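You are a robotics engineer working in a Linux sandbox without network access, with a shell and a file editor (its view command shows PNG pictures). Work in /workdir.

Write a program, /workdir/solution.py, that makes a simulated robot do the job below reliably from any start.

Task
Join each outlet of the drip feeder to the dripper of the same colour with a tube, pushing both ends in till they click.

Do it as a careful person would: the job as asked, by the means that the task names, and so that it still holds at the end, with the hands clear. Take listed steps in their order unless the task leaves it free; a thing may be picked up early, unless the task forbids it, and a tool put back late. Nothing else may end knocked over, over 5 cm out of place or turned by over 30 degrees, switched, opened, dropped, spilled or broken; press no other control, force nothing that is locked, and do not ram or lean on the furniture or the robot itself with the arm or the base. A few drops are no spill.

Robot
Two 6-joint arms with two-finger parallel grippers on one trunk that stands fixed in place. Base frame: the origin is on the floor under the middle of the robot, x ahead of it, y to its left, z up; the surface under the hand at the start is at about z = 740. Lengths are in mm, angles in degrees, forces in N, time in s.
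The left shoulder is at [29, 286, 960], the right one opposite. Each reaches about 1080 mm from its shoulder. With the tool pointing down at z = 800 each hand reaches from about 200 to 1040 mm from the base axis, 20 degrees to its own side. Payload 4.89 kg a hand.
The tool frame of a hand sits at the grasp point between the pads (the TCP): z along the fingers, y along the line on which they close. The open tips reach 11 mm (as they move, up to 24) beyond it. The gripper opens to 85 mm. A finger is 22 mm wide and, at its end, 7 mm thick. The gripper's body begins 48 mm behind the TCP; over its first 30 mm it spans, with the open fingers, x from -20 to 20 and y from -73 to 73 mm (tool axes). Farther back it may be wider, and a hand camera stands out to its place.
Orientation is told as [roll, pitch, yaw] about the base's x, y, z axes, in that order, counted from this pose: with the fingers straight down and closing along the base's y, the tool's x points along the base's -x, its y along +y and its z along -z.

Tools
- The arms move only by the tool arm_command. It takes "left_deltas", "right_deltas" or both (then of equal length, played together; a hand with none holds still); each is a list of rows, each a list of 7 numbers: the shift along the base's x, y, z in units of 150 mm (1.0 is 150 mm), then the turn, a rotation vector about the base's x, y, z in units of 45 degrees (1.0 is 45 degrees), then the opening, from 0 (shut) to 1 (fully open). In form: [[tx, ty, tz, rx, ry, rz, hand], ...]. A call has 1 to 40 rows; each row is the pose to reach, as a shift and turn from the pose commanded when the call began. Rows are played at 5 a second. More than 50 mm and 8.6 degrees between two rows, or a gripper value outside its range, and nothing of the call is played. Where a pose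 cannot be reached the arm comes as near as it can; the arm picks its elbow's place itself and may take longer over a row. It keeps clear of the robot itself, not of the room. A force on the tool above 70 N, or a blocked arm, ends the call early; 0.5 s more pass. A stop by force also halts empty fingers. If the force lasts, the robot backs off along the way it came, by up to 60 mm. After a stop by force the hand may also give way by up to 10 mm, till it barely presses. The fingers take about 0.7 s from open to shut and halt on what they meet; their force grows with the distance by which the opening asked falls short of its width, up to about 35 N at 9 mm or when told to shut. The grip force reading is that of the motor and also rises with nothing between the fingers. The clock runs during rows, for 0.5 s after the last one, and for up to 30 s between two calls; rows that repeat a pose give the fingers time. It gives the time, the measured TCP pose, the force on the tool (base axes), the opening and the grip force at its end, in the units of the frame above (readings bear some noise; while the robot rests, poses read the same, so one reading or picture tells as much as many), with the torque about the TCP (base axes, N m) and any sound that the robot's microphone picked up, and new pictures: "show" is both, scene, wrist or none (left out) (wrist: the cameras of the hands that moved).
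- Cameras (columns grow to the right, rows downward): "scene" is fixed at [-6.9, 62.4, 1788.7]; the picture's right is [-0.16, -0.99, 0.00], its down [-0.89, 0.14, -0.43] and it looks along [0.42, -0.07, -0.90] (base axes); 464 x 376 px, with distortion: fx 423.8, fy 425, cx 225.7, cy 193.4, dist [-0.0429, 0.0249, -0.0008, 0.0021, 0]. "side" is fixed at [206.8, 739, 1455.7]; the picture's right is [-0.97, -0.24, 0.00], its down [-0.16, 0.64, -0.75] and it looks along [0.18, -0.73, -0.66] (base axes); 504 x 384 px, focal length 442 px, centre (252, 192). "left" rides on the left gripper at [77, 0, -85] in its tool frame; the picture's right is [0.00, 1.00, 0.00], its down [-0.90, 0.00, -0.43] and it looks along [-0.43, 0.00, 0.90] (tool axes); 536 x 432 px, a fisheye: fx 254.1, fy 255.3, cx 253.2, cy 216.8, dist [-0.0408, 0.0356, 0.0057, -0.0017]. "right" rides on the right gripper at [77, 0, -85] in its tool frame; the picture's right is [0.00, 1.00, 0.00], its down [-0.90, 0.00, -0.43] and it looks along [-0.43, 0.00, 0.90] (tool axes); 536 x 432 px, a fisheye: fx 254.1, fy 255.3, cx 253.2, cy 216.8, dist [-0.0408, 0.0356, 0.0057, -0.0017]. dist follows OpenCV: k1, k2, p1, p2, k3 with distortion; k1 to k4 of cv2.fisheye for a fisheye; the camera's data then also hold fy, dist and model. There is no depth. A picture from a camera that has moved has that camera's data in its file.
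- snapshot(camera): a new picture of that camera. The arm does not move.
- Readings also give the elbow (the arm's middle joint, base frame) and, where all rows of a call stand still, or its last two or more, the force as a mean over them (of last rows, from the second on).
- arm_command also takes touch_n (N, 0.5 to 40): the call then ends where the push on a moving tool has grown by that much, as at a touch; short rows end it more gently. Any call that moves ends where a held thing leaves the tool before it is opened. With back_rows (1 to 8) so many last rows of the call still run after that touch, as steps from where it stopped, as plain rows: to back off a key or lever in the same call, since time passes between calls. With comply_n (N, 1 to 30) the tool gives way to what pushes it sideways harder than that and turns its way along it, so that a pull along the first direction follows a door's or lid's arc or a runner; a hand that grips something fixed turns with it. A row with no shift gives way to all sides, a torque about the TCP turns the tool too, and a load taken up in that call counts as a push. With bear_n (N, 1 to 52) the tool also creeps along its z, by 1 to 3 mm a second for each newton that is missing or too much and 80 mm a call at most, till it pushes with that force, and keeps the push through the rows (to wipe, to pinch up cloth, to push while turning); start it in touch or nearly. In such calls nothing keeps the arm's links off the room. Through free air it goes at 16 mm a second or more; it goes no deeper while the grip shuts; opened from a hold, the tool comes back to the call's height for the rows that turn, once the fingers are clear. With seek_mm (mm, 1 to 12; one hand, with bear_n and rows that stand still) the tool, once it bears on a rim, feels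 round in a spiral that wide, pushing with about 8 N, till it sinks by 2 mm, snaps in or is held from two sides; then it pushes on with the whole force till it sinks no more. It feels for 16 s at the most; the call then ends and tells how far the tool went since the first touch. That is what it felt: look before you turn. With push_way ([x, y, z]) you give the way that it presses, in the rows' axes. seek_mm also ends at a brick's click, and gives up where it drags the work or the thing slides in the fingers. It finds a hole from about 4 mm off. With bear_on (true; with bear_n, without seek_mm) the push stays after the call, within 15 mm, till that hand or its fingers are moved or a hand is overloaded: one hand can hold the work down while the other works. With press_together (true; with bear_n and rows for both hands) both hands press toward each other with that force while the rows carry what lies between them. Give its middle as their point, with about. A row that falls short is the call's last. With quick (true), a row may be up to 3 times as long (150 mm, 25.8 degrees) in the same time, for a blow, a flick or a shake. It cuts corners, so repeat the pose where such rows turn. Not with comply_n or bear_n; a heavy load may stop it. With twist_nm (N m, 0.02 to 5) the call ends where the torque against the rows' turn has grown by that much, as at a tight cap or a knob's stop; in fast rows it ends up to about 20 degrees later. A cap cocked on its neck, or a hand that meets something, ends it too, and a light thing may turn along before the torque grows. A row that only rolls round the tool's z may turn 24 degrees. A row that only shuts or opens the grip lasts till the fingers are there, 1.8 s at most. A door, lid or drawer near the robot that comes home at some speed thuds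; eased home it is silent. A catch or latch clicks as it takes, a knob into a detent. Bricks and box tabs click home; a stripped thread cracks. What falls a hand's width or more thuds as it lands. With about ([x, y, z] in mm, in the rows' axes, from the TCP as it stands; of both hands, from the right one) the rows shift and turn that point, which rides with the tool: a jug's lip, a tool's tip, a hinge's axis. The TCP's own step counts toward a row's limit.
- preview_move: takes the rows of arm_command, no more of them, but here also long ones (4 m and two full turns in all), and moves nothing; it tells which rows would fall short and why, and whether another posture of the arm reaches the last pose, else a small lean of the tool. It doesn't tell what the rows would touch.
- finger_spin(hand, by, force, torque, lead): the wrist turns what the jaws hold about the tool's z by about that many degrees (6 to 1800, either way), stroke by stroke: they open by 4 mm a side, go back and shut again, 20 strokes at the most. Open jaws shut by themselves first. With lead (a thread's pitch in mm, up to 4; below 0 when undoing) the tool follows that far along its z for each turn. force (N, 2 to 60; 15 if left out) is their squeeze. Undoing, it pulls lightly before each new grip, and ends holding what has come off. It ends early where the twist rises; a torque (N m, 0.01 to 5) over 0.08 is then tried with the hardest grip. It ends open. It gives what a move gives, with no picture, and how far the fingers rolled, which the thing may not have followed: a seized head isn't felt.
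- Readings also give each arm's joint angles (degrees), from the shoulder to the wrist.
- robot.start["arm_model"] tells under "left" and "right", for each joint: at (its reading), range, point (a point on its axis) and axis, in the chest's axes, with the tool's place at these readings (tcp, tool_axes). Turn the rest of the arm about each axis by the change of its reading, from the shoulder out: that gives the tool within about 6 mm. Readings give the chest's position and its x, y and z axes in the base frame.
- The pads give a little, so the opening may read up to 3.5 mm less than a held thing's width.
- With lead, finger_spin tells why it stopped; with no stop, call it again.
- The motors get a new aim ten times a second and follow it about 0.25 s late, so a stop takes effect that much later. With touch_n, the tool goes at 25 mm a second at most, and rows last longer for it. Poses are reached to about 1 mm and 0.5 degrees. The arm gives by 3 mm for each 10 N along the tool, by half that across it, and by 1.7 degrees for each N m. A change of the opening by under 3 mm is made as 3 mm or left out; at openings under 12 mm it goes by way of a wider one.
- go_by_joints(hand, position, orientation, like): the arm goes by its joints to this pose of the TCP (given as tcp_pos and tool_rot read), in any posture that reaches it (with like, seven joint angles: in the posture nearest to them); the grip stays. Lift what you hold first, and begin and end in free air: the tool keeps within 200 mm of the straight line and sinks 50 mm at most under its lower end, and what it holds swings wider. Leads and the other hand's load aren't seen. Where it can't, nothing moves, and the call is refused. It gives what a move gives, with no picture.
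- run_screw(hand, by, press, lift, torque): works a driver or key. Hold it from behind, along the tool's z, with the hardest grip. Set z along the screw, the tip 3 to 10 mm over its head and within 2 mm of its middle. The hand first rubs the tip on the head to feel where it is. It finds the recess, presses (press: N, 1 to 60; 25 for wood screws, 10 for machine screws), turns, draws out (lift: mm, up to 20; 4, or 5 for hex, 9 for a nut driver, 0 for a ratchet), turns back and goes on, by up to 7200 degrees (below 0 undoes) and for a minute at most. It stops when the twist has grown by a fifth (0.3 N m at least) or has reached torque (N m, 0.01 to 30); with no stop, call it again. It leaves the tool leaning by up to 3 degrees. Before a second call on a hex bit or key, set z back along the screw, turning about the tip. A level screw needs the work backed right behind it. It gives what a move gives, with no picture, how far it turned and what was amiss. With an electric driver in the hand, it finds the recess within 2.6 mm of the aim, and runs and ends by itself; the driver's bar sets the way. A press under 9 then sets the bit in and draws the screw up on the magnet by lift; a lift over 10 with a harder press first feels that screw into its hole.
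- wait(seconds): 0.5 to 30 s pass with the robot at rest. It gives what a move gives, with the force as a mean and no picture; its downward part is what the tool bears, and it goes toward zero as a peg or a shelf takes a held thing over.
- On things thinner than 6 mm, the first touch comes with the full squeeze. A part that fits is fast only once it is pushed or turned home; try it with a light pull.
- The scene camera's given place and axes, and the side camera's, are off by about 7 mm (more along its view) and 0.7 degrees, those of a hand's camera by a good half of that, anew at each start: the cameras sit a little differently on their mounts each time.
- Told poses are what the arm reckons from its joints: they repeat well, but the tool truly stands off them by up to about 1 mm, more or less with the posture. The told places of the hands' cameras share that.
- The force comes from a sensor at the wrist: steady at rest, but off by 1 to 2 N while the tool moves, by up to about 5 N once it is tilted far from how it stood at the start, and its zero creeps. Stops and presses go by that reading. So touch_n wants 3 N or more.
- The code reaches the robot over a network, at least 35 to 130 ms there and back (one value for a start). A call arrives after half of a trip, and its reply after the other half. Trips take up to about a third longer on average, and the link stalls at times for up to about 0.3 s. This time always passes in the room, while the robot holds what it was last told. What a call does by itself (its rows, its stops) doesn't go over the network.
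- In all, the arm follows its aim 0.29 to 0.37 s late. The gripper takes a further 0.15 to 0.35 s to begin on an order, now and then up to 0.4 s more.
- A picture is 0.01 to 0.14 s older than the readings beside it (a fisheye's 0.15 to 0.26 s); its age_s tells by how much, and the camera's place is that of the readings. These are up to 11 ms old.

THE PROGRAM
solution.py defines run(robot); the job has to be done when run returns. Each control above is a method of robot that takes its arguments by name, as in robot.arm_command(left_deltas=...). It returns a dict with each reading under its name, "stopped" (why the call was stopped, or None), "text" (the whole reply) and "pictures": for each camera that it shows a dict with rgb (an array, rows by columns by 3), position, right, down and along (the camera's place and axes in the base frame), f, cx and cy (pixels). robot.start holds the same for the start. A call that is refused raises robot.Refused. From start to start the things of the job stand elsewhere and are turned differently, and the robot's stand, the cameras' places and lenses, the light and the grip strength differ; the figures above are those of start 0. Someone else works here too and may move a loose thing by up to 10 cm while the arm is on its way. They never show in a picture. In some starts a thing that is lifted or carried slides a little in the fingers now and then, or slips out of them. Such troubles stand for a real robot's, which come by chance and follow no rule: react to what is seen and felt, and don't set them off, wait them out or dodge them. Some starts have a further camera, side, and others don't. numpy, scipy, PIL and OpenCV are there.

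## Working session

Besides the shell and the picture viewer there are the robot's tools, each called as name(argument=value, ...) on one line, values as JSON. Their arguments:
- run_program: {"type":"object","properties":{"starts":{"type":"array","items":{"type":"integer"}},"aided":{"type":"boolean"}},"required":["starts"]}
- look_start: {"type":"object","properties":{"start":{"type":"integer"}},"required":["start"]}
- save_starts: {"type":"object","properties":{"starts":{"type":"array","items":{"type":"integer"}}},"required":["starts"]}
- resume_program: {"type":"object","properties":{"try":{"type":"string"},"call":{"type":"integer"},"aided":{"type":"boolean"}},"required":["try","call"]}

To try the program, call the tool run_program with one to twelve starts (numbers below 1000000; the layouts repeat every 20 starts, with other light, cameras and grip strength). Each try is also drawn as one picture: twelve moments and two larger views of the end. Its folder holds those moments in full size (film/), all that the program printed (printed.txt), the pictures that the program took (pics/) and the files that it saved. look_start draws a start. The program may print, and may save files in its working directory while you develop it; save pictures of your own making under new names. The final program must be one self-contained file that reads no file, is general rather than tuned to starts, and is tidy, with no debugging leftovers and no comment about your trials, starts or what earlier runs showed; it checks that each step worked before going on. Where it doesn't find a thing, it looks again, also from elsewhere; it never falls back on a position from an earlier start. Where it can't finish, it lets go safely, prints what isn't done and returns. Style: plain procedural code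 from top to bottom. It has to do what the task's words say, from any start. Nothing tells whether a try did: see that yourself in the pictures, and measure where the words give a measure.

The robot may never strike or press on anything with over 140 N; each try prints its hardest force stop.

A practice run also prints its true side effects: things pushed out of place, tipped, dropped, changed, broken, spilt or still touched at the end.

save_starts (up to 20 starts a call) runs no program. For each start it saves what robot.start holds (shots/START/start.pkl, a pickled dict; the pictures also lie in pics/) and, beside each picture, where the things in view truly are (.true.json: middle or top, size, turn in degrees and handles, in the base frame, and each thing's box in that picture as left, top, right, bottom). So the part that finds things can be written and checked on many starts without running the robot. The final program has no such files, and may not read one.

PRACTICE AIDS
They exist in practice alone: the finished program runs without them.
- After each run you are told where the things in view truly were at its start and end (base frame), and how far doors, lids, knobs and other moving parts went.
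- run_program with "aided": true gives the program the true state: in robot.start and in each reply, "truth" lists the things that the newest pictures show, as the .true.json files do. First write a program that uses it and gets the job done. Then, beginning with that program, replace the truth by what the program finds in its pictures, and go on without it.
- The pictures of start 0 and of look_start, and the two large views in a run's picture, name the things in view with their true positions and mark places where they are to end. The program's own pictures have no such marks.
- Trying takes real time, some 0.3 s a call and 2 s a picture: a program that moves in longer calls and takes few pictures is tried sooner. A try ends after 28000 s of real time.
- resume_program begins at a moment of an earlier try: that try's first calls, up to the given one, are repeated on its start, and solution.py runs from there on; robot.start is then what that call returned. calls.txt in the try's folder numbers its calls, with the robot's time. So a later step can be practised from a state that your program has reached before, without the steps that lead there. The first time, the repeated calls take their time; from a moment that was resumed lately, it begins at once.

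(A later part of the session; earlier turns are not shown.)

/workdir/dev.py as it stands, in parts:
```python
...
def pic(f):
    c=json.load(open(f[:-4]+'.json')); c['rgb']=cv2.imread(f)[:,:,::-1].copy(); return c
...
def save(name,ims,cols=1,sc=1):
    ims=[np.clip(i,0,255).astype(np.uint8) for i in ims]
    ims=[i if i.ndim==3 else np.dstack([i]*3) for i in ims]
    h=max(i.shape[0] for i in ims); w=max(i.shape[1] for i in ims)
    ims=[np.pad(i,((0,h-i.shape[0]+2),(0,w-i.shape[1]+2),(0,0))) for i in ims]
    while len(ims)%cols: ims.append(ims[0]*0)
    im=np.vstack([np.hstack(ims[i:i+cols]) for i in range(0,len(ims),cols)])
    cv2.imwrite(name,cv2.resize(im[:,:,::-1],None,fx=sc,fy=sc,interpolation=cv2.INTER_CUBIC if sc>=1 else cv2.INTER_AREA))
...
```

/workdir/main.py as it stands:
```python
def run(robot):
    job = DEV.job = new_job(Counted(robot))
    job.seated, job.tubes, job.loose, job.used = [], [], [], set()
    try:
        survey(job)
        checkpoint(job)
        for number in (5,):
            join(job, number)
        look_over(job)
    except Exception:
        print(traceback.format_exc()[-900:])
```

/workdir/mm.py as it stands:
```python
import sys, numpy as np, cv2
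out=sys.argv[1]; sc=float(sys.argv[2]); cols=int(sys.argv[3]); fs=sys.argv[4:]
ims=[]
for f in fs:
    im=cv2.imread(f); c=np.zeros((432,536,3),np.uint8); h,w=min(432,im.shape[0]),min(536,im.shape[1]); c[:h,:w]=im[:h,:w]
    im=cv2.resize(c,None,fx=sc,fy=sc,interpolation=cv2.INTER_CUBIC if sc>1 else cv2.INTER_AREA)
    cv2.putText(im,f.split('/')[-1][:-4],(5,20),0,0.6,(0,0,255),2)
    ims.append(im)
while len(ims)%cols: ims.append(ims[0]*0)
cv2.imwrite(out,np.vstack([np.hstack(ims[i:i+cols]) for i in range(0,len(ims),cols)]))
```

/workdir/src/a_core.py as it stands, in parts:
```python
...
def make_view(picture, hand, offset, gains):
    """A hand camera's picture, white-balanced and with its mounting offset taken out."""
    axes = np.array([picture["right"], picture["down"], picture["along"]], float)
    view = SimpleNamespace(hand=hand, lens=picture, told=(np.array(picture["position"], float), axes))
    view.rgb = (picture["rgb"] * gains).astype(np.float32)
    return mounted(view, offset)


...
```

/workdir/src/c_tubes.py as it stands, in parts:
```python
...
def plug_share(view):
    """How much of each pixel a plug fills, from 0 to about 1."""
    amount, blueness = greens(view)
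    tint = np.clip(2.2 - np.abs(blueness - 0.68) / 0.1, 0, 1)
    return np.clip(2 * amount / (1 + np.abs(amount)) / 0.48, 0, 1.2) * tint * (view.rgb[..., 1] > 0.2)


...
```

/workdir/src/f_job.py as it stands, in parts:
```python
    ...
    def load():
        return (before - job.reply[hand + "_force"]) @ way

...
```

run_program(starts=[0,2], aided=true)

```text
start 0: the program ran to its end; ended at 86 s after 54 calls; force stops 0; side effects: none; picture: runs/008_start0/film.png
truly, at the start (base frame, mm): drip tube middle [371.0, 228.0, 752.0]; tube end middle [346.0, 352.0, 755.0], turned 42.0 degrees; tube end middle [390.0, 353.0, 755.0], turned 33.0 degrees; drip tube middle [377.0, -57.0, 752.0]; tube end middle [352.0, 67.0, 755.0], turned 42.0 degrees; tube end middle [396.0, 68.0, 755.0], turned 33.0 degrees; drip tube middle [384.0, -342.0, 752.0]; tube end middle [359.0, -218.0, 755.0], turned 42.0 degrees; tube end middle [403.0, -217.0, 755.0], turned 33.0 degrees; drip tube middle [459.0, 230.0, 752.0]; tube end middle [434.0, 354.0, 755.0], turned 42.0 degrees; tube end middle [478.0, 355.0, 755.0], turned 33.0 degrees; drip tube middle [465.0, -55.0, 752.0]; tube end middle [440.0, 69.0, 755.0], turned 42.0 degrees; tube end middle [484.0, 70.0, 755.0], turned 33.0 degrees; drip tube middle [472.0, -340.0, 752.0]
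truly, at the end (base frame, mm): drip tube middle [371.0, 228.0, 752.0]; tube end middle [346.0, 352.0, 755.0], turned 42.0 degrees; tube end middle [390.0, 353.0, 755.0], turned 33.0 degrees; drip tube middle [377.0, -57.0, 752.0]; tube end middle [352.0, 67.0, 755.0], turned 42.0 degrees; tube end middle [396.0, 68.0, 755.0], turned 33.0 degrees; drip tube middle [384.0, -342.0, 752.0]; tube end middle [359.0, -218.0, 755.0], turned 42.0 degrees; tube end middle [403.0, -217.0, 755.0], turned 33.0 degrees; drip tube middle [459.0, 230.0, 752.0]; tube end middle [434.0, 354.0, 755.0], turned 42.0 degrees; tube end middle [478.0, 355.0, 755.0], turned 33.0 degrees; drip tube middle [465.0, -55.0, 752.0]; tube end middle [440.0, 69.0, 755.0], turned 42.0 degrees; tube end middle [484.0, 70.0, 755.0], turned 33.0 degrees; drip tube middle [626.0, -457.0, 861.0]
   41 survey 18 miss 0.01 [549.3 -16.7 746.    1.3] {'left': array([ 0.2,  0.7,  1.2, -0. ,  0.1,  0.4]), 'right': array([-0.2, -0.7, -1.1,  0. ,  0. , -0.2])}
   41 survey 45 miss 0.24 [543.8 -20.2 751.    1.4] {'left': array([-3.7,  1.2, -7.5, -0.2,  0.3,  0.5]), 'right': array([-1.6, -0.2, -9.2, -0.2, -0.4, -0.4])}
   41 survey 45 miss 0.24 [543.8 -20.2 751.    1.4] {'left': array([-3.7,  1.2, -7.5, -0.2,  0.3,  0.5]), 'right': array([-1.6, -0.2, -9.2, -0.2, -0.4, -0.4])}
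   41 drippers [[31.3, 205.9, 79.9], [31.5, 286.1, 79.9], [32.2, 366.5, 80.0], [30.9, -205.2, 80.4], [31.1, -285.6, 80.5], [31.2, -366.0, 80.7]] [4 5 3 1 0 2] wall -555.9005137563846
   41 checkpoint call 29
   50 over 12 plugs [np.float64(0.96), np.float64(0.96), np.float64(0.95), np.float64(0.95), np.float64(0.94), np.float64(0.94)] left []
   50 pick [-102.1, -186.1, 6.5, 88.6, 0.0] ('right', 32, 0, np.float64(90.0))
   60   fit [-99.3, -184.7, 3.4, 88.2, -4.8] match 0.90 true-fit [-46.   -0.8  -0.2]
   63   touch [ 0.1 -0.3 -2.2 -0.1 -0.3 -0.2] F 5.9
   66   grip 12.9 34.9 held [-10.3   0.   30.  180.   31.6] y 0.0
   67   seen held [-1.2  0.4  0.4  0.6  4.9] match 0.71
   67 dripper 5 [85, np.float64(-58.399955990212845), 0] room 10 height 164
   73   seen held [ 3.4  0.2  5.   1.  18.1] match 0.63
   73   socket [0.8 1.1 0. ] clarity 0.67
   77   probe 0 0 depth 5.0 over 0.2 side -0.2 F 6.0 0.0 0.9 None None
   78   push 13 depth 10.6 over 0.2 side -0.3 F 7.8 -0.9 2.7 snap None
   79   eased depth 10.7 over 0.3 side -0.3 F 0.9 -1.2 0.8 None None
   82 checkpoint call 51
   86 over 11 plugs [np.float64(1.95), np.float64(1.95), np.float64(1.95), np.float64(1.95), np.float64(1.94)] left [[-31.1, -392.9, 6.5, 148.6, 0.0]]
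   86 pick [-31.1, -392.9, 6.5, 148.6, 0.0] None
Traceback (most recent call last):
  File "solution.py", line 1050, in run
    join(job, number)
    ~~~~^^^^^^^^^^^^^
  File "solution.py", line 994, in join
    finish(job, number)
    ~~~~~~^^^^^^^^^^^^^
  File "solution.py", line 1000, in finish
    hand = pick(job, [hand, OTHER[hand]], left[0], [15, 25, 8])
  File "solution.py", line 794, in pick
    raise RuntimeError("there is no room to take a plug")
RuntimeError: there is no room to take a plug

start 2: the program ran to its end; ended at 89 s after 58 calls; force stops 0; side effects: dr tube5 a is still touched; picture: runs/008_start2/film.png
truly, at the start (base frame, mm): drip tube middle [467.0, 89.0, 752.0]; tube end middle [450.0, 214.0, 755.0], turned 38.0 degrees; tube end middle [494.0, 213.0, 755.0], turned 30.0 degrees; drip tube middle [455.0, -196.0, 752.0]; tube end middle [439.0, -70.0, 755.0], turned 38.0 degrees; tube end middle [483.0, -72.0, 755.0], turned 30.0 degrees; drip tube middle [444.0, -481.0, 752.0]; tube end middle [427.0, -355.0, 755.0], turned 38.0 degrees; tube end middle [471.0, -357.0, 755.0], turned 30.0 degrees; drip tube middle [555.0, 85.0, 752.0]; tube end middle [538.0, 211.0, 755.0], turned 38.0 degrees; tube end middle [582.0, 209.0, 755.0], turned 30.0 degrees; drip tube middle [543.0, -199.0, 752.0]; tube end middle [527.0, -74.0, 755.0], turned 38.0 degrees; tube end middle [571.0, -76.0, 755.0], turned 30.0 degrees; drip tube middle [532.0, -484.0, 752.0]
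truly, at the end (base frame, mm): drip tube middle [467.0, 89.0, 752.0]; tube end middle [450.0, 214.0, 755.0], turned 38.0 degrees; tube end middle [494.0, 213.0, 755.0], turned 30.0 degrees; drip tube middle [455.0, -196.0, 752.0]; tube end middle [439.0, -70.0, 755.0], turned 38.0 degrees; tube end middle [483.0, -72.0, 755.0], turned 30.0 degrees; drip tube middle [444.0, -481.0, 752.0]; tube end middle [427.0, -355.0, 755.0], turned 38.0 degrees; tube end middle [471.0, -357.0, 755.0], turned 30.0 degrees; drip tube middle [555.0, 85.0, 752.0]; tube end middle [538.0, 211.0, 755.0], turned 38.0 degrees; tube end middle [582.0, 209.0, 755.0], turned 30.0 degrees; drip tube middle [543.0, -199.0, 752.0]; tube end middle [527.0, -74.0, 755.0], turned 38.0 degrees; tube end middle [571.0, -76.0, 755.0], turned 30.0 degrees; drip tube middle [683.0, -621.0, 861.0]
   38 survey 16 miss 0.02 [ 622.3 -169.2  752.4   -2.7] {'left': array([-0.1,  0.2, -2.8,  0. , -0.1,  0.2]), 'right': array([ 0. , -0.2,  2.9, -0. ,  0.6,  0.3])}
   38 survey 41 miss 0.21 [ 623.5 -169.4  751.8   -2.2] {'left': array([-0. ,  3.5, -1.7,  0.9, -0.1,  0.2]), 'right': array([ 3.2,  0.2,  6.1,  0.2, -0.3, -0.5])}
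   38 survey 41 miss 0.21 [ 623.5 -169.4  751.8   -2.2] {'left': array([-0. ,  3.5, -1.7,  1. , -0.1,  0.2]), 'right': array([ 3.2,  0.2,  6.1,  0.2, -0.3, -0.5])}
   38 drippers [[31.3, 205.9, 80.2], [31.8, 285.7, 80.4], [32.3, 365.3, 80.5], [32.3, -205.2, 79.5], [33.0, -285.9, 80.5], [33.1, -366.0, 80.7]] [4 5 3 1 0 2] wall -574.2933162921216
   38 checkpoint call 27
   47 over 12 plugs [np.float64(0.96), np.float64(0.96), np.float64(0.94), np.float64(0.93), np.float64(0.89), np.float64(0.87)] left []
   47 pick [-102.5, -186.5, 6.5, 92.2, 0.0] ('right', 32, 0, np.float64(90.0))
   56   fit [-98.6, -186.5, 5.4, 88.7, -5.6] match 0.91 true-fit [-46.4   3.9  -3.2]
   61   grip 12.7 41.4 held [-10.2   0.   30.  180.   32.2] y 0.1
   62   seen held [-1.  -1.3  0.5  0.3 -1.6] match 0.83
   62 dripper 5 [85, np.float64(-57.75530197254989), 0] room 10 height 164
   68   seen held [ 1.6 -2.1  5.4  2.3  9.5] match 0.61
   68   socket [2.8 1.2 0. ] clarity 0.52
   72   probe 0 0 depth 0.8 over 0.2 side -0.1 F 12.8 -1.4 2.0 None None
   76   probe 2.5 0 depth 1.8 over 2.5 side 0.7 F 10.0 -0.4 2.2 None None
   79   probe -2.5 0 depth 0.6 over -2.8 side -0.5 F 12.5 0.4 2.0 None None
   83   probe 0 2.5 depth 3.4 over 0.2 side 2.6 F 5.5 0.3 -1.0 None None
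   84   push 13 depth 5.9 over 0.9 side 2.5 F 17.3 1.8 2.6 None None
   85   push 16 depth 6.2 over 0.5 side 1.9 F 23.2 0.6 3.2 None None
   86   push 19 depth 6.1 over 0.0 side 1.4 F 28.2 -0.3 1.9 None None
   88   push 22 depth 6.8 over -0.1 side 1.0 F 34.6 -1.0 2.3 None None
   89   eased depth 6.9 over 0.8 side 1.1 F -0.5 1.2 -4.0 None None
Traceback (most recent call last):
  File "solution.py", line 1050, in run
    join(job, number)
    ~~~~^^^^^^^^^^^^^
  File "solution.py", line 992, in join
    plug_into_dripper(job, hand, number)
    ~~~~~~~~~~~~~~~~~^^^^^^^^^^^^^^^^^^^
  File "solution.py", line 921, in plug_into_dripper
    raise RuntimeError("a plug did not go into its dripper")
RuntimeError: a plug did not go into its dripper
```

```bash
cd /workdir; ls runs/008_start0 runs/008_start0/pics/*.png | xargs -n1 basename | tr '\n' ' '; python3 mm.py v/a.png 0.75 4 $(ls runs/008_start0/pics/0[0-2]*.png | grep -v "/000") ; python3 mm.py v/b.png 0.75 4 $(ls runs/008_start0/pics/0[3-9]*.png | tail -8) $(ls runs/008_start2/pics/0[3-9]*.png | tail -4)
```

```text
000_left.png 000_right.png 000_scene.png 000_side.png 001_left.png 002_right.png 006_left.png 008_right.png 011_left.png 013_left.png 015_left.png 018_left.png 020_left.png 024_right.png 026_right.png 029_right.png 031_right.png 034_right.png 038_left.png 039_right.png 042_right.png 044_right.png 051_right.png 054_right.png 065_left.png 066_right.png 008_start0: calls.txt film film.png map_0050.png map_0086.png pics printed.txt solution.py state_029.pkl state_051.pkl 
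```

View /workdir/v/a.png

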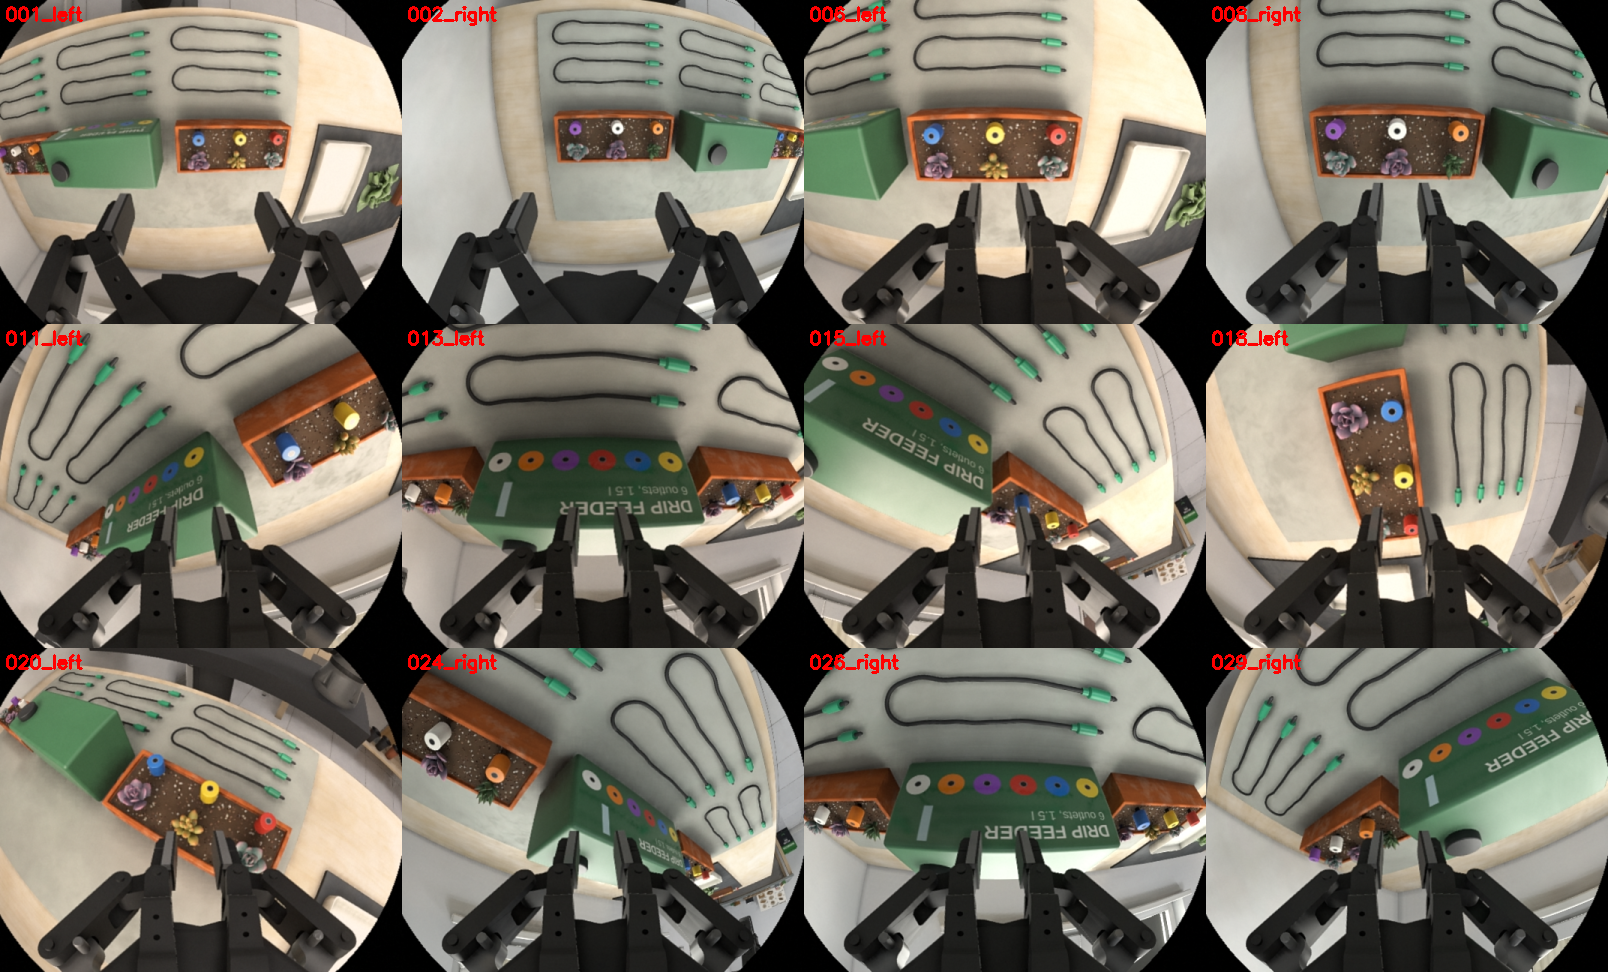

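View /workdir/v/b.png

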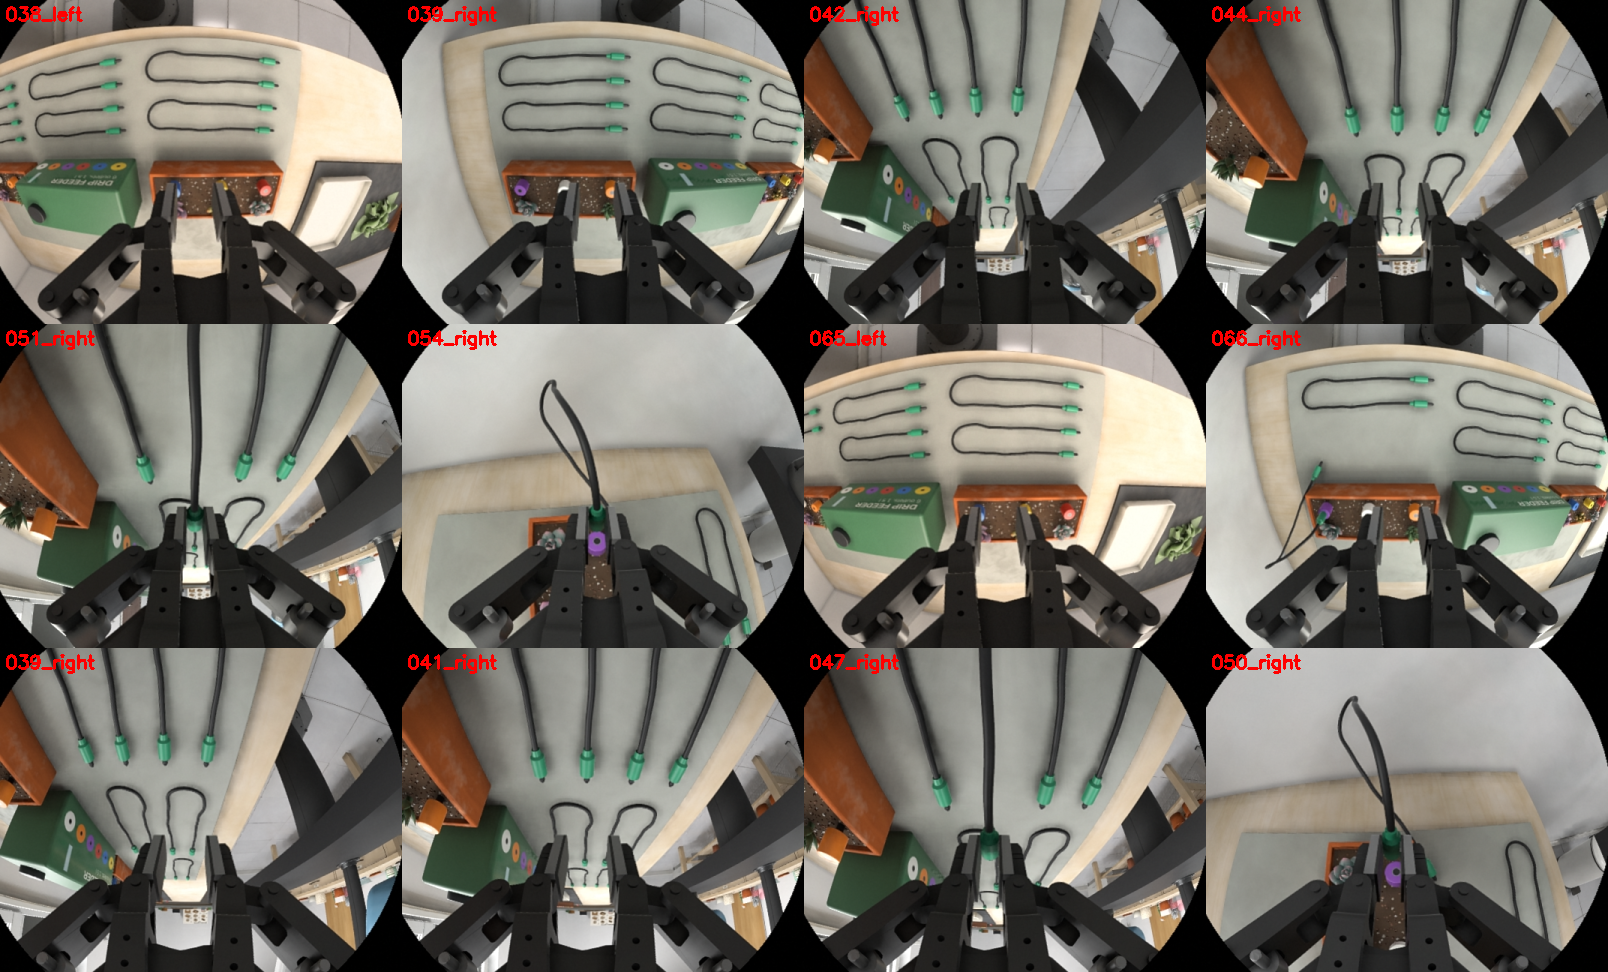

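View /workdir/runs/008_start0/film.png

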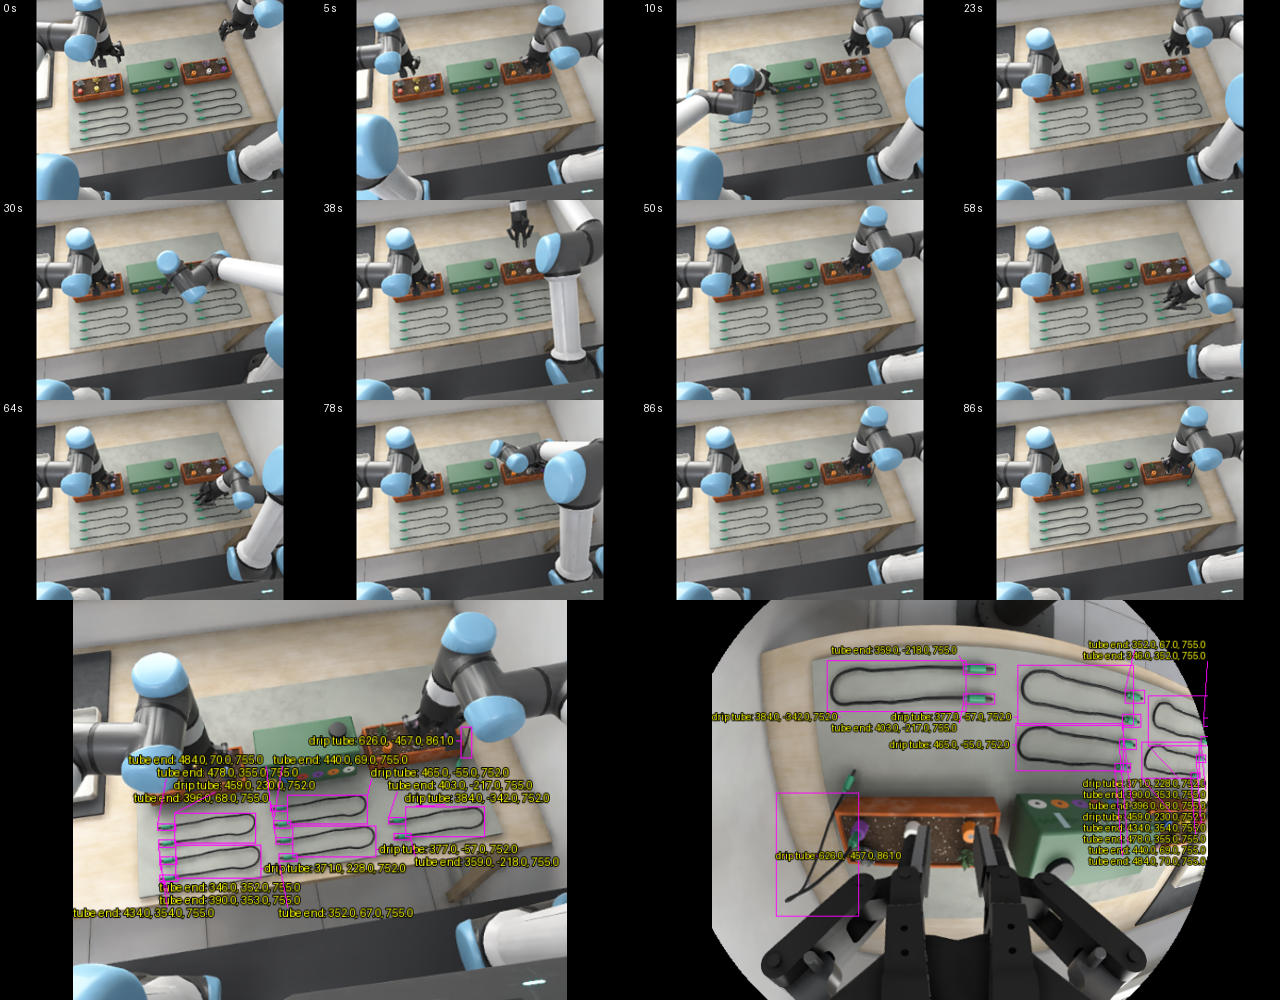

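```bash
cd /workdir && cat runs/008_start0/calls.txt | sed -n '1,14p;50,70p' | cut -c1-100; cat runs/008_start0/pics/066_right.true.json 2>/dev/null | python3 -c "
import json,sys
for t in json.load(sys.stdin)['things']: print(t)" | tail -5
```

```text
1 0.7 s snapshot
2 0.8 s snapshot
3 3.8 s arm_command
4 5.2 s arm_command
5 5.3 s snapshot
6 7.2 s arm_command
7 7.3 s snapshot
8 10.3 s arm_command
9 10.3 s snapshot
10 12.4 s arm_command
11 12.5 s snapshot
12 14.8 s arm_command
13 14.9 s snapshot
14 17.1 s arm_command
50 80.6 s arm_command
51 82.0 s arm_command
52 86.0 s arm_command
53 86.0 s snapshot
54 86.1 s snapshotTraceback (most recent call last):
  File "<string>", line 3, in <module>
    for t in json.load(sys.stdin)['things']: print(t)
             ~~~~~~~~~^^^^^^^^^^^
    return loads(fp.read(),
        cls=cls, object_hook=object_hook,
        parse_float=parse_float, parse_int=parse_int,
        parse_constant=parse_constant, object_pairs_hook=object_pairs_hook, **kw)
    return _default_decoder.decode(s)
           ~~~~~~~~~~~~~~~~~~~~~~~^^^
    obj, end = self.raw_decode(s, idx=_w(s, 0).end())
               ~~~~~~~~~~~~~~~^^^^^^^^^^^^^^^^^^^^^^^
    raise JSONDecodeError("Expecting value", s, err.value) from None
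json.decoder.JSONDecodeError: Expecting value: line 1 column 1 (char 0)
```

```bash
cd /workdir && cat > u10.py <<'EOF'
from dev import *
ims=[]
for r,ns in (('008_start0',(44,51,54)),('008_start2',(41,47,50))):
    st=pickle.load(open(sorted(glob.glob(f'runs/{r}/state_*.pkl'))[0],'rb'))[1]
    for n in ns:
        v=make_view(pic(f'runs/{r}/pics/{n:03d}_right.png'),'right',st['offsets']['right'],st['gains']['right'])
        y=130 if n==ns[0] else 235
        im=v.rgb[y:y+80,220:300]*200; sh=plug_share(v)[y:y+80,220:300]*200
        ims+=[im,sh]
save('v/a.png',ims,6,3.3)
EOF
python3 u10.py
```

```text
(no output)
```

View /workdir/v/a.png

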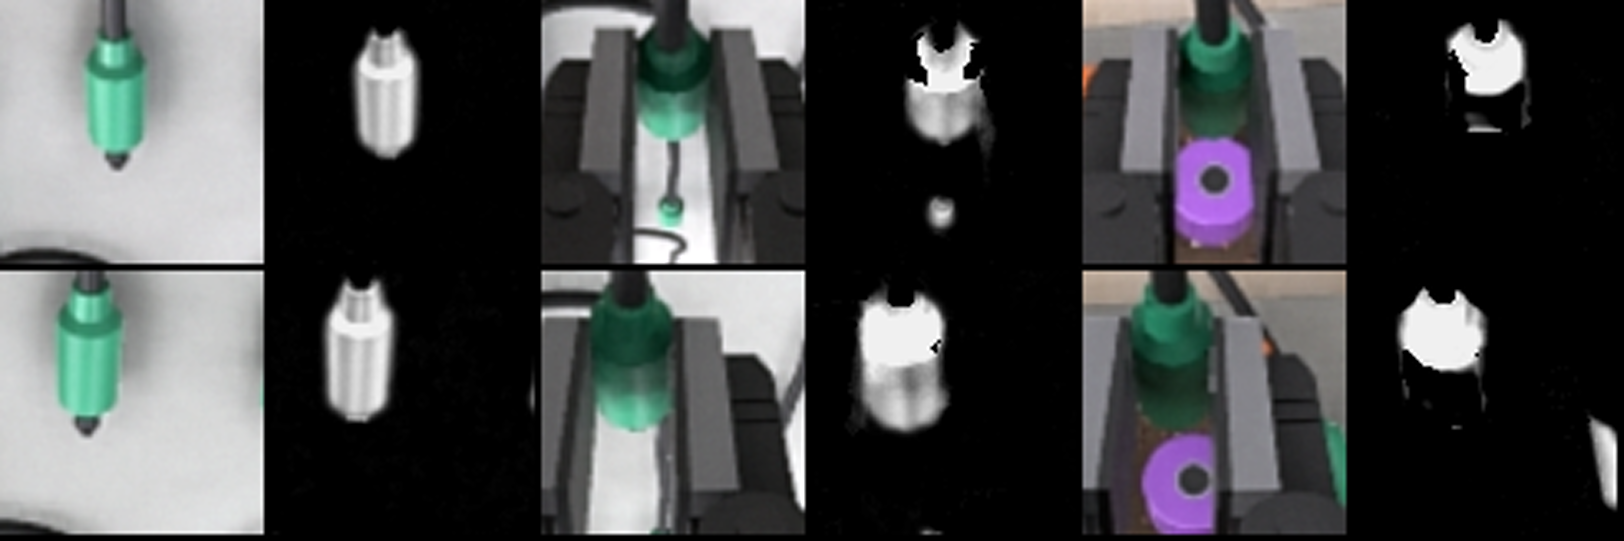

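```bash
cd /workdir && ls && wc -l src/*.py main.py && cat src/a_core.py src/b_fixtures.py
```

```text
base.py
build.sh
cam.py
crop.py
dev.py
kin.py
main.py
mm.py
mont.py
pics
runs
shots
solution.py
src
start0
t1.py
t2.py
t3.py
t4.py
t5.py
t6.py
t7.py
t8.py
tr.py
u1.py
u10.py
u2.py
u3.py
u4.py
u5.py
u6.py
u7.py
u8.py
u9.py
v
  139 src/a_core.py
  163 src/b_fixtures.py
  129 src/c_tubes.py
  175 src/d_motion.py
   97 src/e_survey.py
  301 src/f_job.py
   38 src/z_dev.py
   11 main.py
 1053 total
"""Join each outlet of the drip feeder to the dripper of the same colour with a tube.

Lengths are in mm and angles in degrees. A pose is (x, y, z, yaw, tilt, roll): the fingers
point `tilt` ahead of straight down, toward `yaw`. A frame is (x, y, z, yaw). The feeder's frame
has its origin at the foot of the front face, x into the feeder and y to the left.
"""
from types import SimpleNamespace

import cv2
import numpy as np
from numpy.lib.stride_tricks import sliding_window_view
from scipy.optimize import least_squares, linear_sum_assignment
from scipy.spatial.transform import Rotation

X, Y, Z = np.eye(3)
HANDS = ("left", "right")
SIDE = {"left": 1, "right": -1}
OTHER = {"left": "right", "right": "left"}

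TABLE = 745.0
FEEDER_SIZE = np.array([100.0, 250.0, 120.0])
OUTLETS = np.array([[0.0, y, 41.0] for y in range(-100, 101, 40)])
OUTLET_RADII = (4.0, 15.0)
DRIPPER_RADII = (4.0, 11.0)
DRIPPER_HEIGHT = 80.5
# A plug is measured from its shoulder: the barb lies ahead of it, the grip and collar behind.
BARB, GRIP, COLLAR = 12.0, 22.0, 8.0
GRIP_RADIUS, COLLAR_RADIUS = 6.5, 3.75


# ---------------------------------------------------------------- geometry

def turn(axis, degrees):
    return cv2.Rodrigues(np.radians(degrees) * np.asarray(axis, float))[0]


def rotation_vector(matrix):
    return Rotation.from_matrix(matrix).as_rotvec()


def unit(v):
    return v / (np.linalg.norm(v, axis=-1, keepdims=True) + 1e-12)


def distance(a, b):
    return np.linalg.norm(np.asarray(a) - np.asarray(b), axis=-1)


def wrapped(degrees):
    return (degrees + 180) % 360 - 180


def heading(yaw, pitch=0.0):
    return turn(Z, yaw) @ turn(Y, -pitch) @ X


def to_base(frame, points):
    return np.asarray(points, float) @ turn(Z, frame[3]).T + frame[:3]


def to_frame(frame, points):
    return (np.asarray(points, float) - frame[:3]) @ turn(Z, frame[3])


def tool_axes(pose):
    return turn(Z, pose[3]) @ turn(X, pose[5]) @ turn(Y, 180 - pose[4])


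def pose_with(tool_point, place, angles):
    """The pose with these angles that brings a point of the tool to this place."""
    pose = np.r_[place, angles].astype(float)
    pose[:3] -= tool_axes(pose) @ tool_point
    return pose


def shifted(pose, shift):
    return pose + np.r_[shift, 0, 0, 0]


def grid(*ranges):
    return np.stack(np.meshgrid(*ranges, indexing="ij"), -1)


# ---------------------------------------------------------------- cameras

def make_view(picture, hand, offset, gains):
    """A hand camera's picture, white-balanced and with its mounting offset taken out."""
    axes = np.array([picture["right"], picture["down"], picture["along"]], float)
    view = SimpleNamespace(hand=hand, lens=picture, told=(np.array(picture["position"], float), axes))
    view.rgb = (picture["rgb"] * gains).astype(np.float32)
    return mounted(view, offset)


def mounted(view, offset):
    place, axes = view.told
    view.place = place + offset[:3] @ axes
    view.axes = turn(offset[3:], 1.0).T @ axes
    return view


def lens_curve(lens, angle):
    return angle * np.polyval([*lens["dist"][3::-1], 1.0], angle * angle)


def project(view, points):
    lens = view.lens
    q = (np.asarray(points, float) - view.place) @ view.axes.T
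    off_axis = np.hypot(q[..., 0], q[..., 1]) + 1e-9
    scale = lens_curve(lens, np.arctan2(off_axis, q[..., 2])) / off_axis
    return q[..., :2] * scale[..., None] * [lens["f"], lens["fy"]] + [lens["cx"], lens["cy"]]


def rays(view, pixels):
    lens = view.lens
    xy = (np.asarray(pixels, float) - [lens["cx"], lens["cy"]]) / [lens["f"], lens["fy"]]
    table = np.linspace(0, 1.5, 300)
    angle = np.interp(np.linalg.norm(xy, axis=-1), lens_curve(lens, table), table)[..., None]
    return np.concatenate([unit(xy) * np.sin(angle), np.cos(angle)], -1) @ view.axes


def at_height(view, pixels, z):
    way = rays(view, pixels)
    return view.place + way * (z - view.place[2]) / np.minimum(way[..., 2:], -1e-3)


def in_sight(view, points):
    """Which points show in the part of the picture that the hand's own fingers leave free."""
    q = unit((np.asarray(points, float) - view.place) @ view.axes.T)
    pixels = project(view, points)
    inside = np.all((pixels > 2) & (pixels < np.array(view.rgb.shape[1::-1]) - 3), -1)
    return inside & (q[..., 2] > 0.55) & (q[..., 1] < 0.06 + 0.8 * q[..., 0] ** 2)


def sample(view, image, points):
    """What an image of this view holds at a grid of points in space."""
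    pixels = project(view, points).astype(np.float32)
    return cv2.remap(image, pixels, None, cv2.INTER_LINEAR)


# ---------------------------------------------------------------- seeing the feeder and the drippers

def white_gains(view, points):
    """Gains that turn the commonest light colour at these points, the mat's, into a grey of value 1."""
    colours = sample(view, cv2.blur(view.lens["rgb"], (3, 3)), points)[in_sight(view, points)] + 1.0
    colours = colours[colours.sum(1) > 0.6 * np.median(colours.sum(1))]
    colours = colours[::len(colours) // 800 + 1]
    tints = np.log(colours[:, ::2] / colours[:, 1:2])
    alike = distance(tints[:, None], tints) < 0.025
    return 1 / np.median(colours[alike[alike.sum(1).argmax()]], 0)


def greens(view):
    """How green each pixel is, and how far that green leans to blue (plugs 0.65, feeder 0.4)."""
    red, green, _ = cv2.split(view.rgb)
    soft_red, soft_green, soft_blue = cv2.split(cv2.GaussianBlur(view.rgb, (0, 0), 1.2))
    return (green - red) / (green + red + 0.05), (soft_blue - soft_red) / np.maximum(soft_green - soft_red, 0.01)


def outlines(mask):
    return cv2.findContours(mask, cv2.RETR_EXTERNAL, cv2.CHAIN_APPROX_NONE)[0]


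def find_feeder(views, table):
    """The feeder's rough frame: its footprint is where both its foot and its top look green."""
    floor = grid(np.arange(200, 1000, 2.0), np.arange(-600, 600, 2.0), [table])[:, :, 0]
    footprint = np.zeros(floor.shape[:2], np.uint8)
    for view in views:
        amount, blueness = greens(view)
        mask = ((amount > 0.05) & (blueness > -0.1) & (blueness < 0.62) & (view.rgb[..., 1] > 0.1)).astype(np.uint8)
        mask = cv2.morphologyEx(mask, cv2.MORPH_OPEN, np.ones((3, 3), np.uint8))
        for outline in outlines(mask):
            if cv2.contourArea(outline) > 800:
                cv2.fillConvexPoly(mask, cv2.convexHull(outline), 2)
        footprint |= (sample(view, mask, floor) == 2) & (sample(view, mask, floor + FEEDER_SIZE[2] * Z) == 2)
    if not footprint.any():
        return None
    columns, rows = max(outlines(footprint), key=cv2.contourArea)[:, 0].T
    middle, size, angle = cv2.minAreaRect(floor[rows, columns, :2].astype(np.float32))
    if size[0] > size[1]:
        size, angle = size[::-1], angle + 90
    if np.abs(size - FEEDER_SIZE[:2]).max() > 50:
        return None
    yaw = (angle + 90) % 180 - 90
    return np.r_[np.r_[middle, table] - heading(yaw) * FEEDER_SIZE[0] / 2, yaw]


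def patch(middle, across, along, reach, step):
    ticks = np.arange(-reach, reach + step / 2, step)
    return middle + grid(ticks, ticks) @ np.array([across, along])


def circle_votes(image, radii, step):
    """For each pixel, how well the edges around it follow circles of these radii."""
    gx, gy = (cv2.Sobel(image, cv2.CV_32F, *order) / (8 * step) for order in ((1, 0), (0, 1)))
    xx, yy, xy = (gx * gx).sum(-1), (gy * gy).sum(-1), (gx * gy).sum(-1)
    strength = (xx + yy + 1e-3) ** 0.6
    half = int(max(radii) / step) + 4
    y, x = np.mgrid[-half:half + 1, -half:half + 1] * step
    angle = np.arctan2(y, x)
    rings = [np.exp(-0.5 * ((np.hypot(x, y) - radius) / max(step, 0.45)) ** 2) for radius in radii]
    weight = sum(ring / ring.sum() for ring in rings)
    return (cv2.filter2D((xx - yy) / strength, -1, weight * np.cos(2 * angle))
            + cv2.filter2D(2 * xy / strength, -1, weight * np.sin(2 * angle)))


def find_socket(view, guess, across, along, radii, reach):
    """The middle of a socket near a guess in the plane of its face, and how clearly it shows."""
    step, rim = 0.4, int((max(radii) + 2) / 0.4)
    points = patch(guess, across, along, reach + rim * step, step)
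    votes = circle_votes(sample(view, view.rgb, points), radii, step)[rim:-rim, rim:-rim]
    top = votes.max()
    peak = np.argwhere(votes == top)[0]
    near = distance(grid(*map(np.arange, votes.shape)), peak) < 4
    weight = np.maximum(votes - 0.8 * top, 1e-9) * near
    return np.average(points[rim:-rim, rim:-rim].reshape(-1, 3), 0, weight.ravel()), top


def find_drippers(view, frame, side):
    """The three drippers on one side of the feeder, from the inner one outward."""
    points = to_base(frame, grid(np.arange(-120, 200.0), side * np.arange(130, 560.0), [DRIPPER_HEIGHT])[:, :, 0])
    image = sample(view, view.rgb, points)
    radius = np.hypot(*np.mgrid[-9:10, -9:10])
    ring = ((radius > 5.2) & (radius < 9.2)).astype(np.float32)
    colour = cv2.filter2D(image, -1, ring / ring.sum())
    spread = np.sqrt(np.abs(cv2.filter2D(image ** 2, -1, ring / ring.sum()) - colour ** 2).sum(-1))
    score = circle_votes(image, DRIPPER_RADII, 1.0) * np.minimum(colour.max(-1), 1) / (spread + 0.15)
    score *= in_sight(view, points)
    found = []
    for _ in range(8):
        best = np.unravel_index(score.argmax(), score.shape)
        found.append((points[best], score[best]))
        score[distance(points, points[best]) < 22] = 0
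    rows = [(sa * sb * sc, [a, b, c]) for a, sa in found for b, sb in found for c, sc in found
            if distance(a + c, 2 * b) < 12 and 70 < distance(a, b) < 90
            and distance(a, frame[:3]) < distance(c, frame[:3])]
    return np.array(max(rows, key=lambda row: row[0])[1]) if rows else None


def find_wall(view, frame):
    """The y of the table's right edge, where its wood ends at the wall."""
    points = frame[:3] + grid(np.arange(-60, 160, 5.0), np.arange(-480, -760, -2.0), [0])[:, :, 0]
    red, _, blue = np.median(sample(view, view.rgb, points), 0).T
    warmth = (red - blue) / (red + blue + 0.05)
    return points[0, (warmth[:-8] - warmth[8:]).argmax() + 1, 1]


def socket_colour(view, middle, across, along):
    """The colour of the ring round a socket's hole, with its brightness taken out."""
    angles = np.linspace(0, 2 * np.pi, 24, endpoint=False)[:, None]
    points = middle + 7.5 * (np.cos(angles) * across + np.sin(angles) * along)
    colour = np.median(sample(view, view.rgb, points[None])[0], 0)
    return colour / colour.sum()


def find_outlet_row(view, frame):
    """The six outlets in the plane of the feeder's face, for a frame that is only roughly known."""
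    points = to_base(frame, grid([0], np.arange(-170, 171.0), np.arange(-10, 95.0))[0])
    votes = circle_votes(sample(view, view.rgb, points), OUTLET_RADII, 1.0)
    votes = cv2.GaussianBlur(cv2.dilate(np.sqrt(np.maximum(votes, 0)), np.ones((9, 11))), (0, 0), 2)
    total = sum(votes[k * 40 + 35:k * 40 + 106] for k in range(6))
    row, column = np.unravel_index(total.argmax(), total.shape)
    return points[row + 35 + 40 * np.arange(6), column]


def sightings_of(view, frame, sockets, reach):
    """(view, number, pixel) for each socket seen well; 0 to 5 are outlets, the others drippers."""
    found = []
    for number, guess in sockets.items():
        across, along, radii = (heading(frame[3] + 90), Z, OUTLET_RADII) if number < 6 else (X, Y, DRIPPER_RADII)
        facing = abs(unit(guess - view.place) @ np.cross(across, along))
        if facing > 0.45 and distance(guess, view.place) < 520 * facing and in_sight(view, guess):
            middle, clarity = find_socket(view, guess, across, along, radii, reach)
            if clarity > 0.05 and distance(middle, guess) < reach - 0.5:
                found.append((view, number, project(view, middle)))
    return found


def socket_places(frame, drippers):
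    return dict(enumerate(np.vstack([to_base(frame, OUTLETS), drippers])))


def adjust_survey(views, sightings, frame, drippers):
    """Fit both cameras' mounting offsets, the feeder's frame and the drippers to the sightings."""
    def unpack(x):
        offsets = dict(zip(HANDS, x[:12].reshape(2, 6)))
        for view in views:
            mounted(view, offsets[view.hand])
        return offsets, x[12:16], x[16:].reshape(6, 3)

    def errors(x):
        _, new_frame, new_drippers = unpack(x)
        places = socket_places(new_frame, new_drippers)
        misses = [project(view, places[number]) - pixel for view, number, pixel in sightings]
        heights = new_drippers[:, 2] - new_frame[2] - DRIPPER_HEIGHT
        return np.r_[np.ravel(misses), x[:12] * np.tile([0.1] * 3 + [1.0] * 3, 2), HW * heights, (x - first)[12:] / 200]

    first = np.r_[np.zeros(12), frame, drippers.ravel()]
    fit = least_squares(errors, first, loss="soft_l1", f_scale=0.7, max_nfev=30)
    return *unpack(fit.x), np.median(np.abs(errors(fit.x)[:2 * len(sightings)]))


HW = 1.0
```

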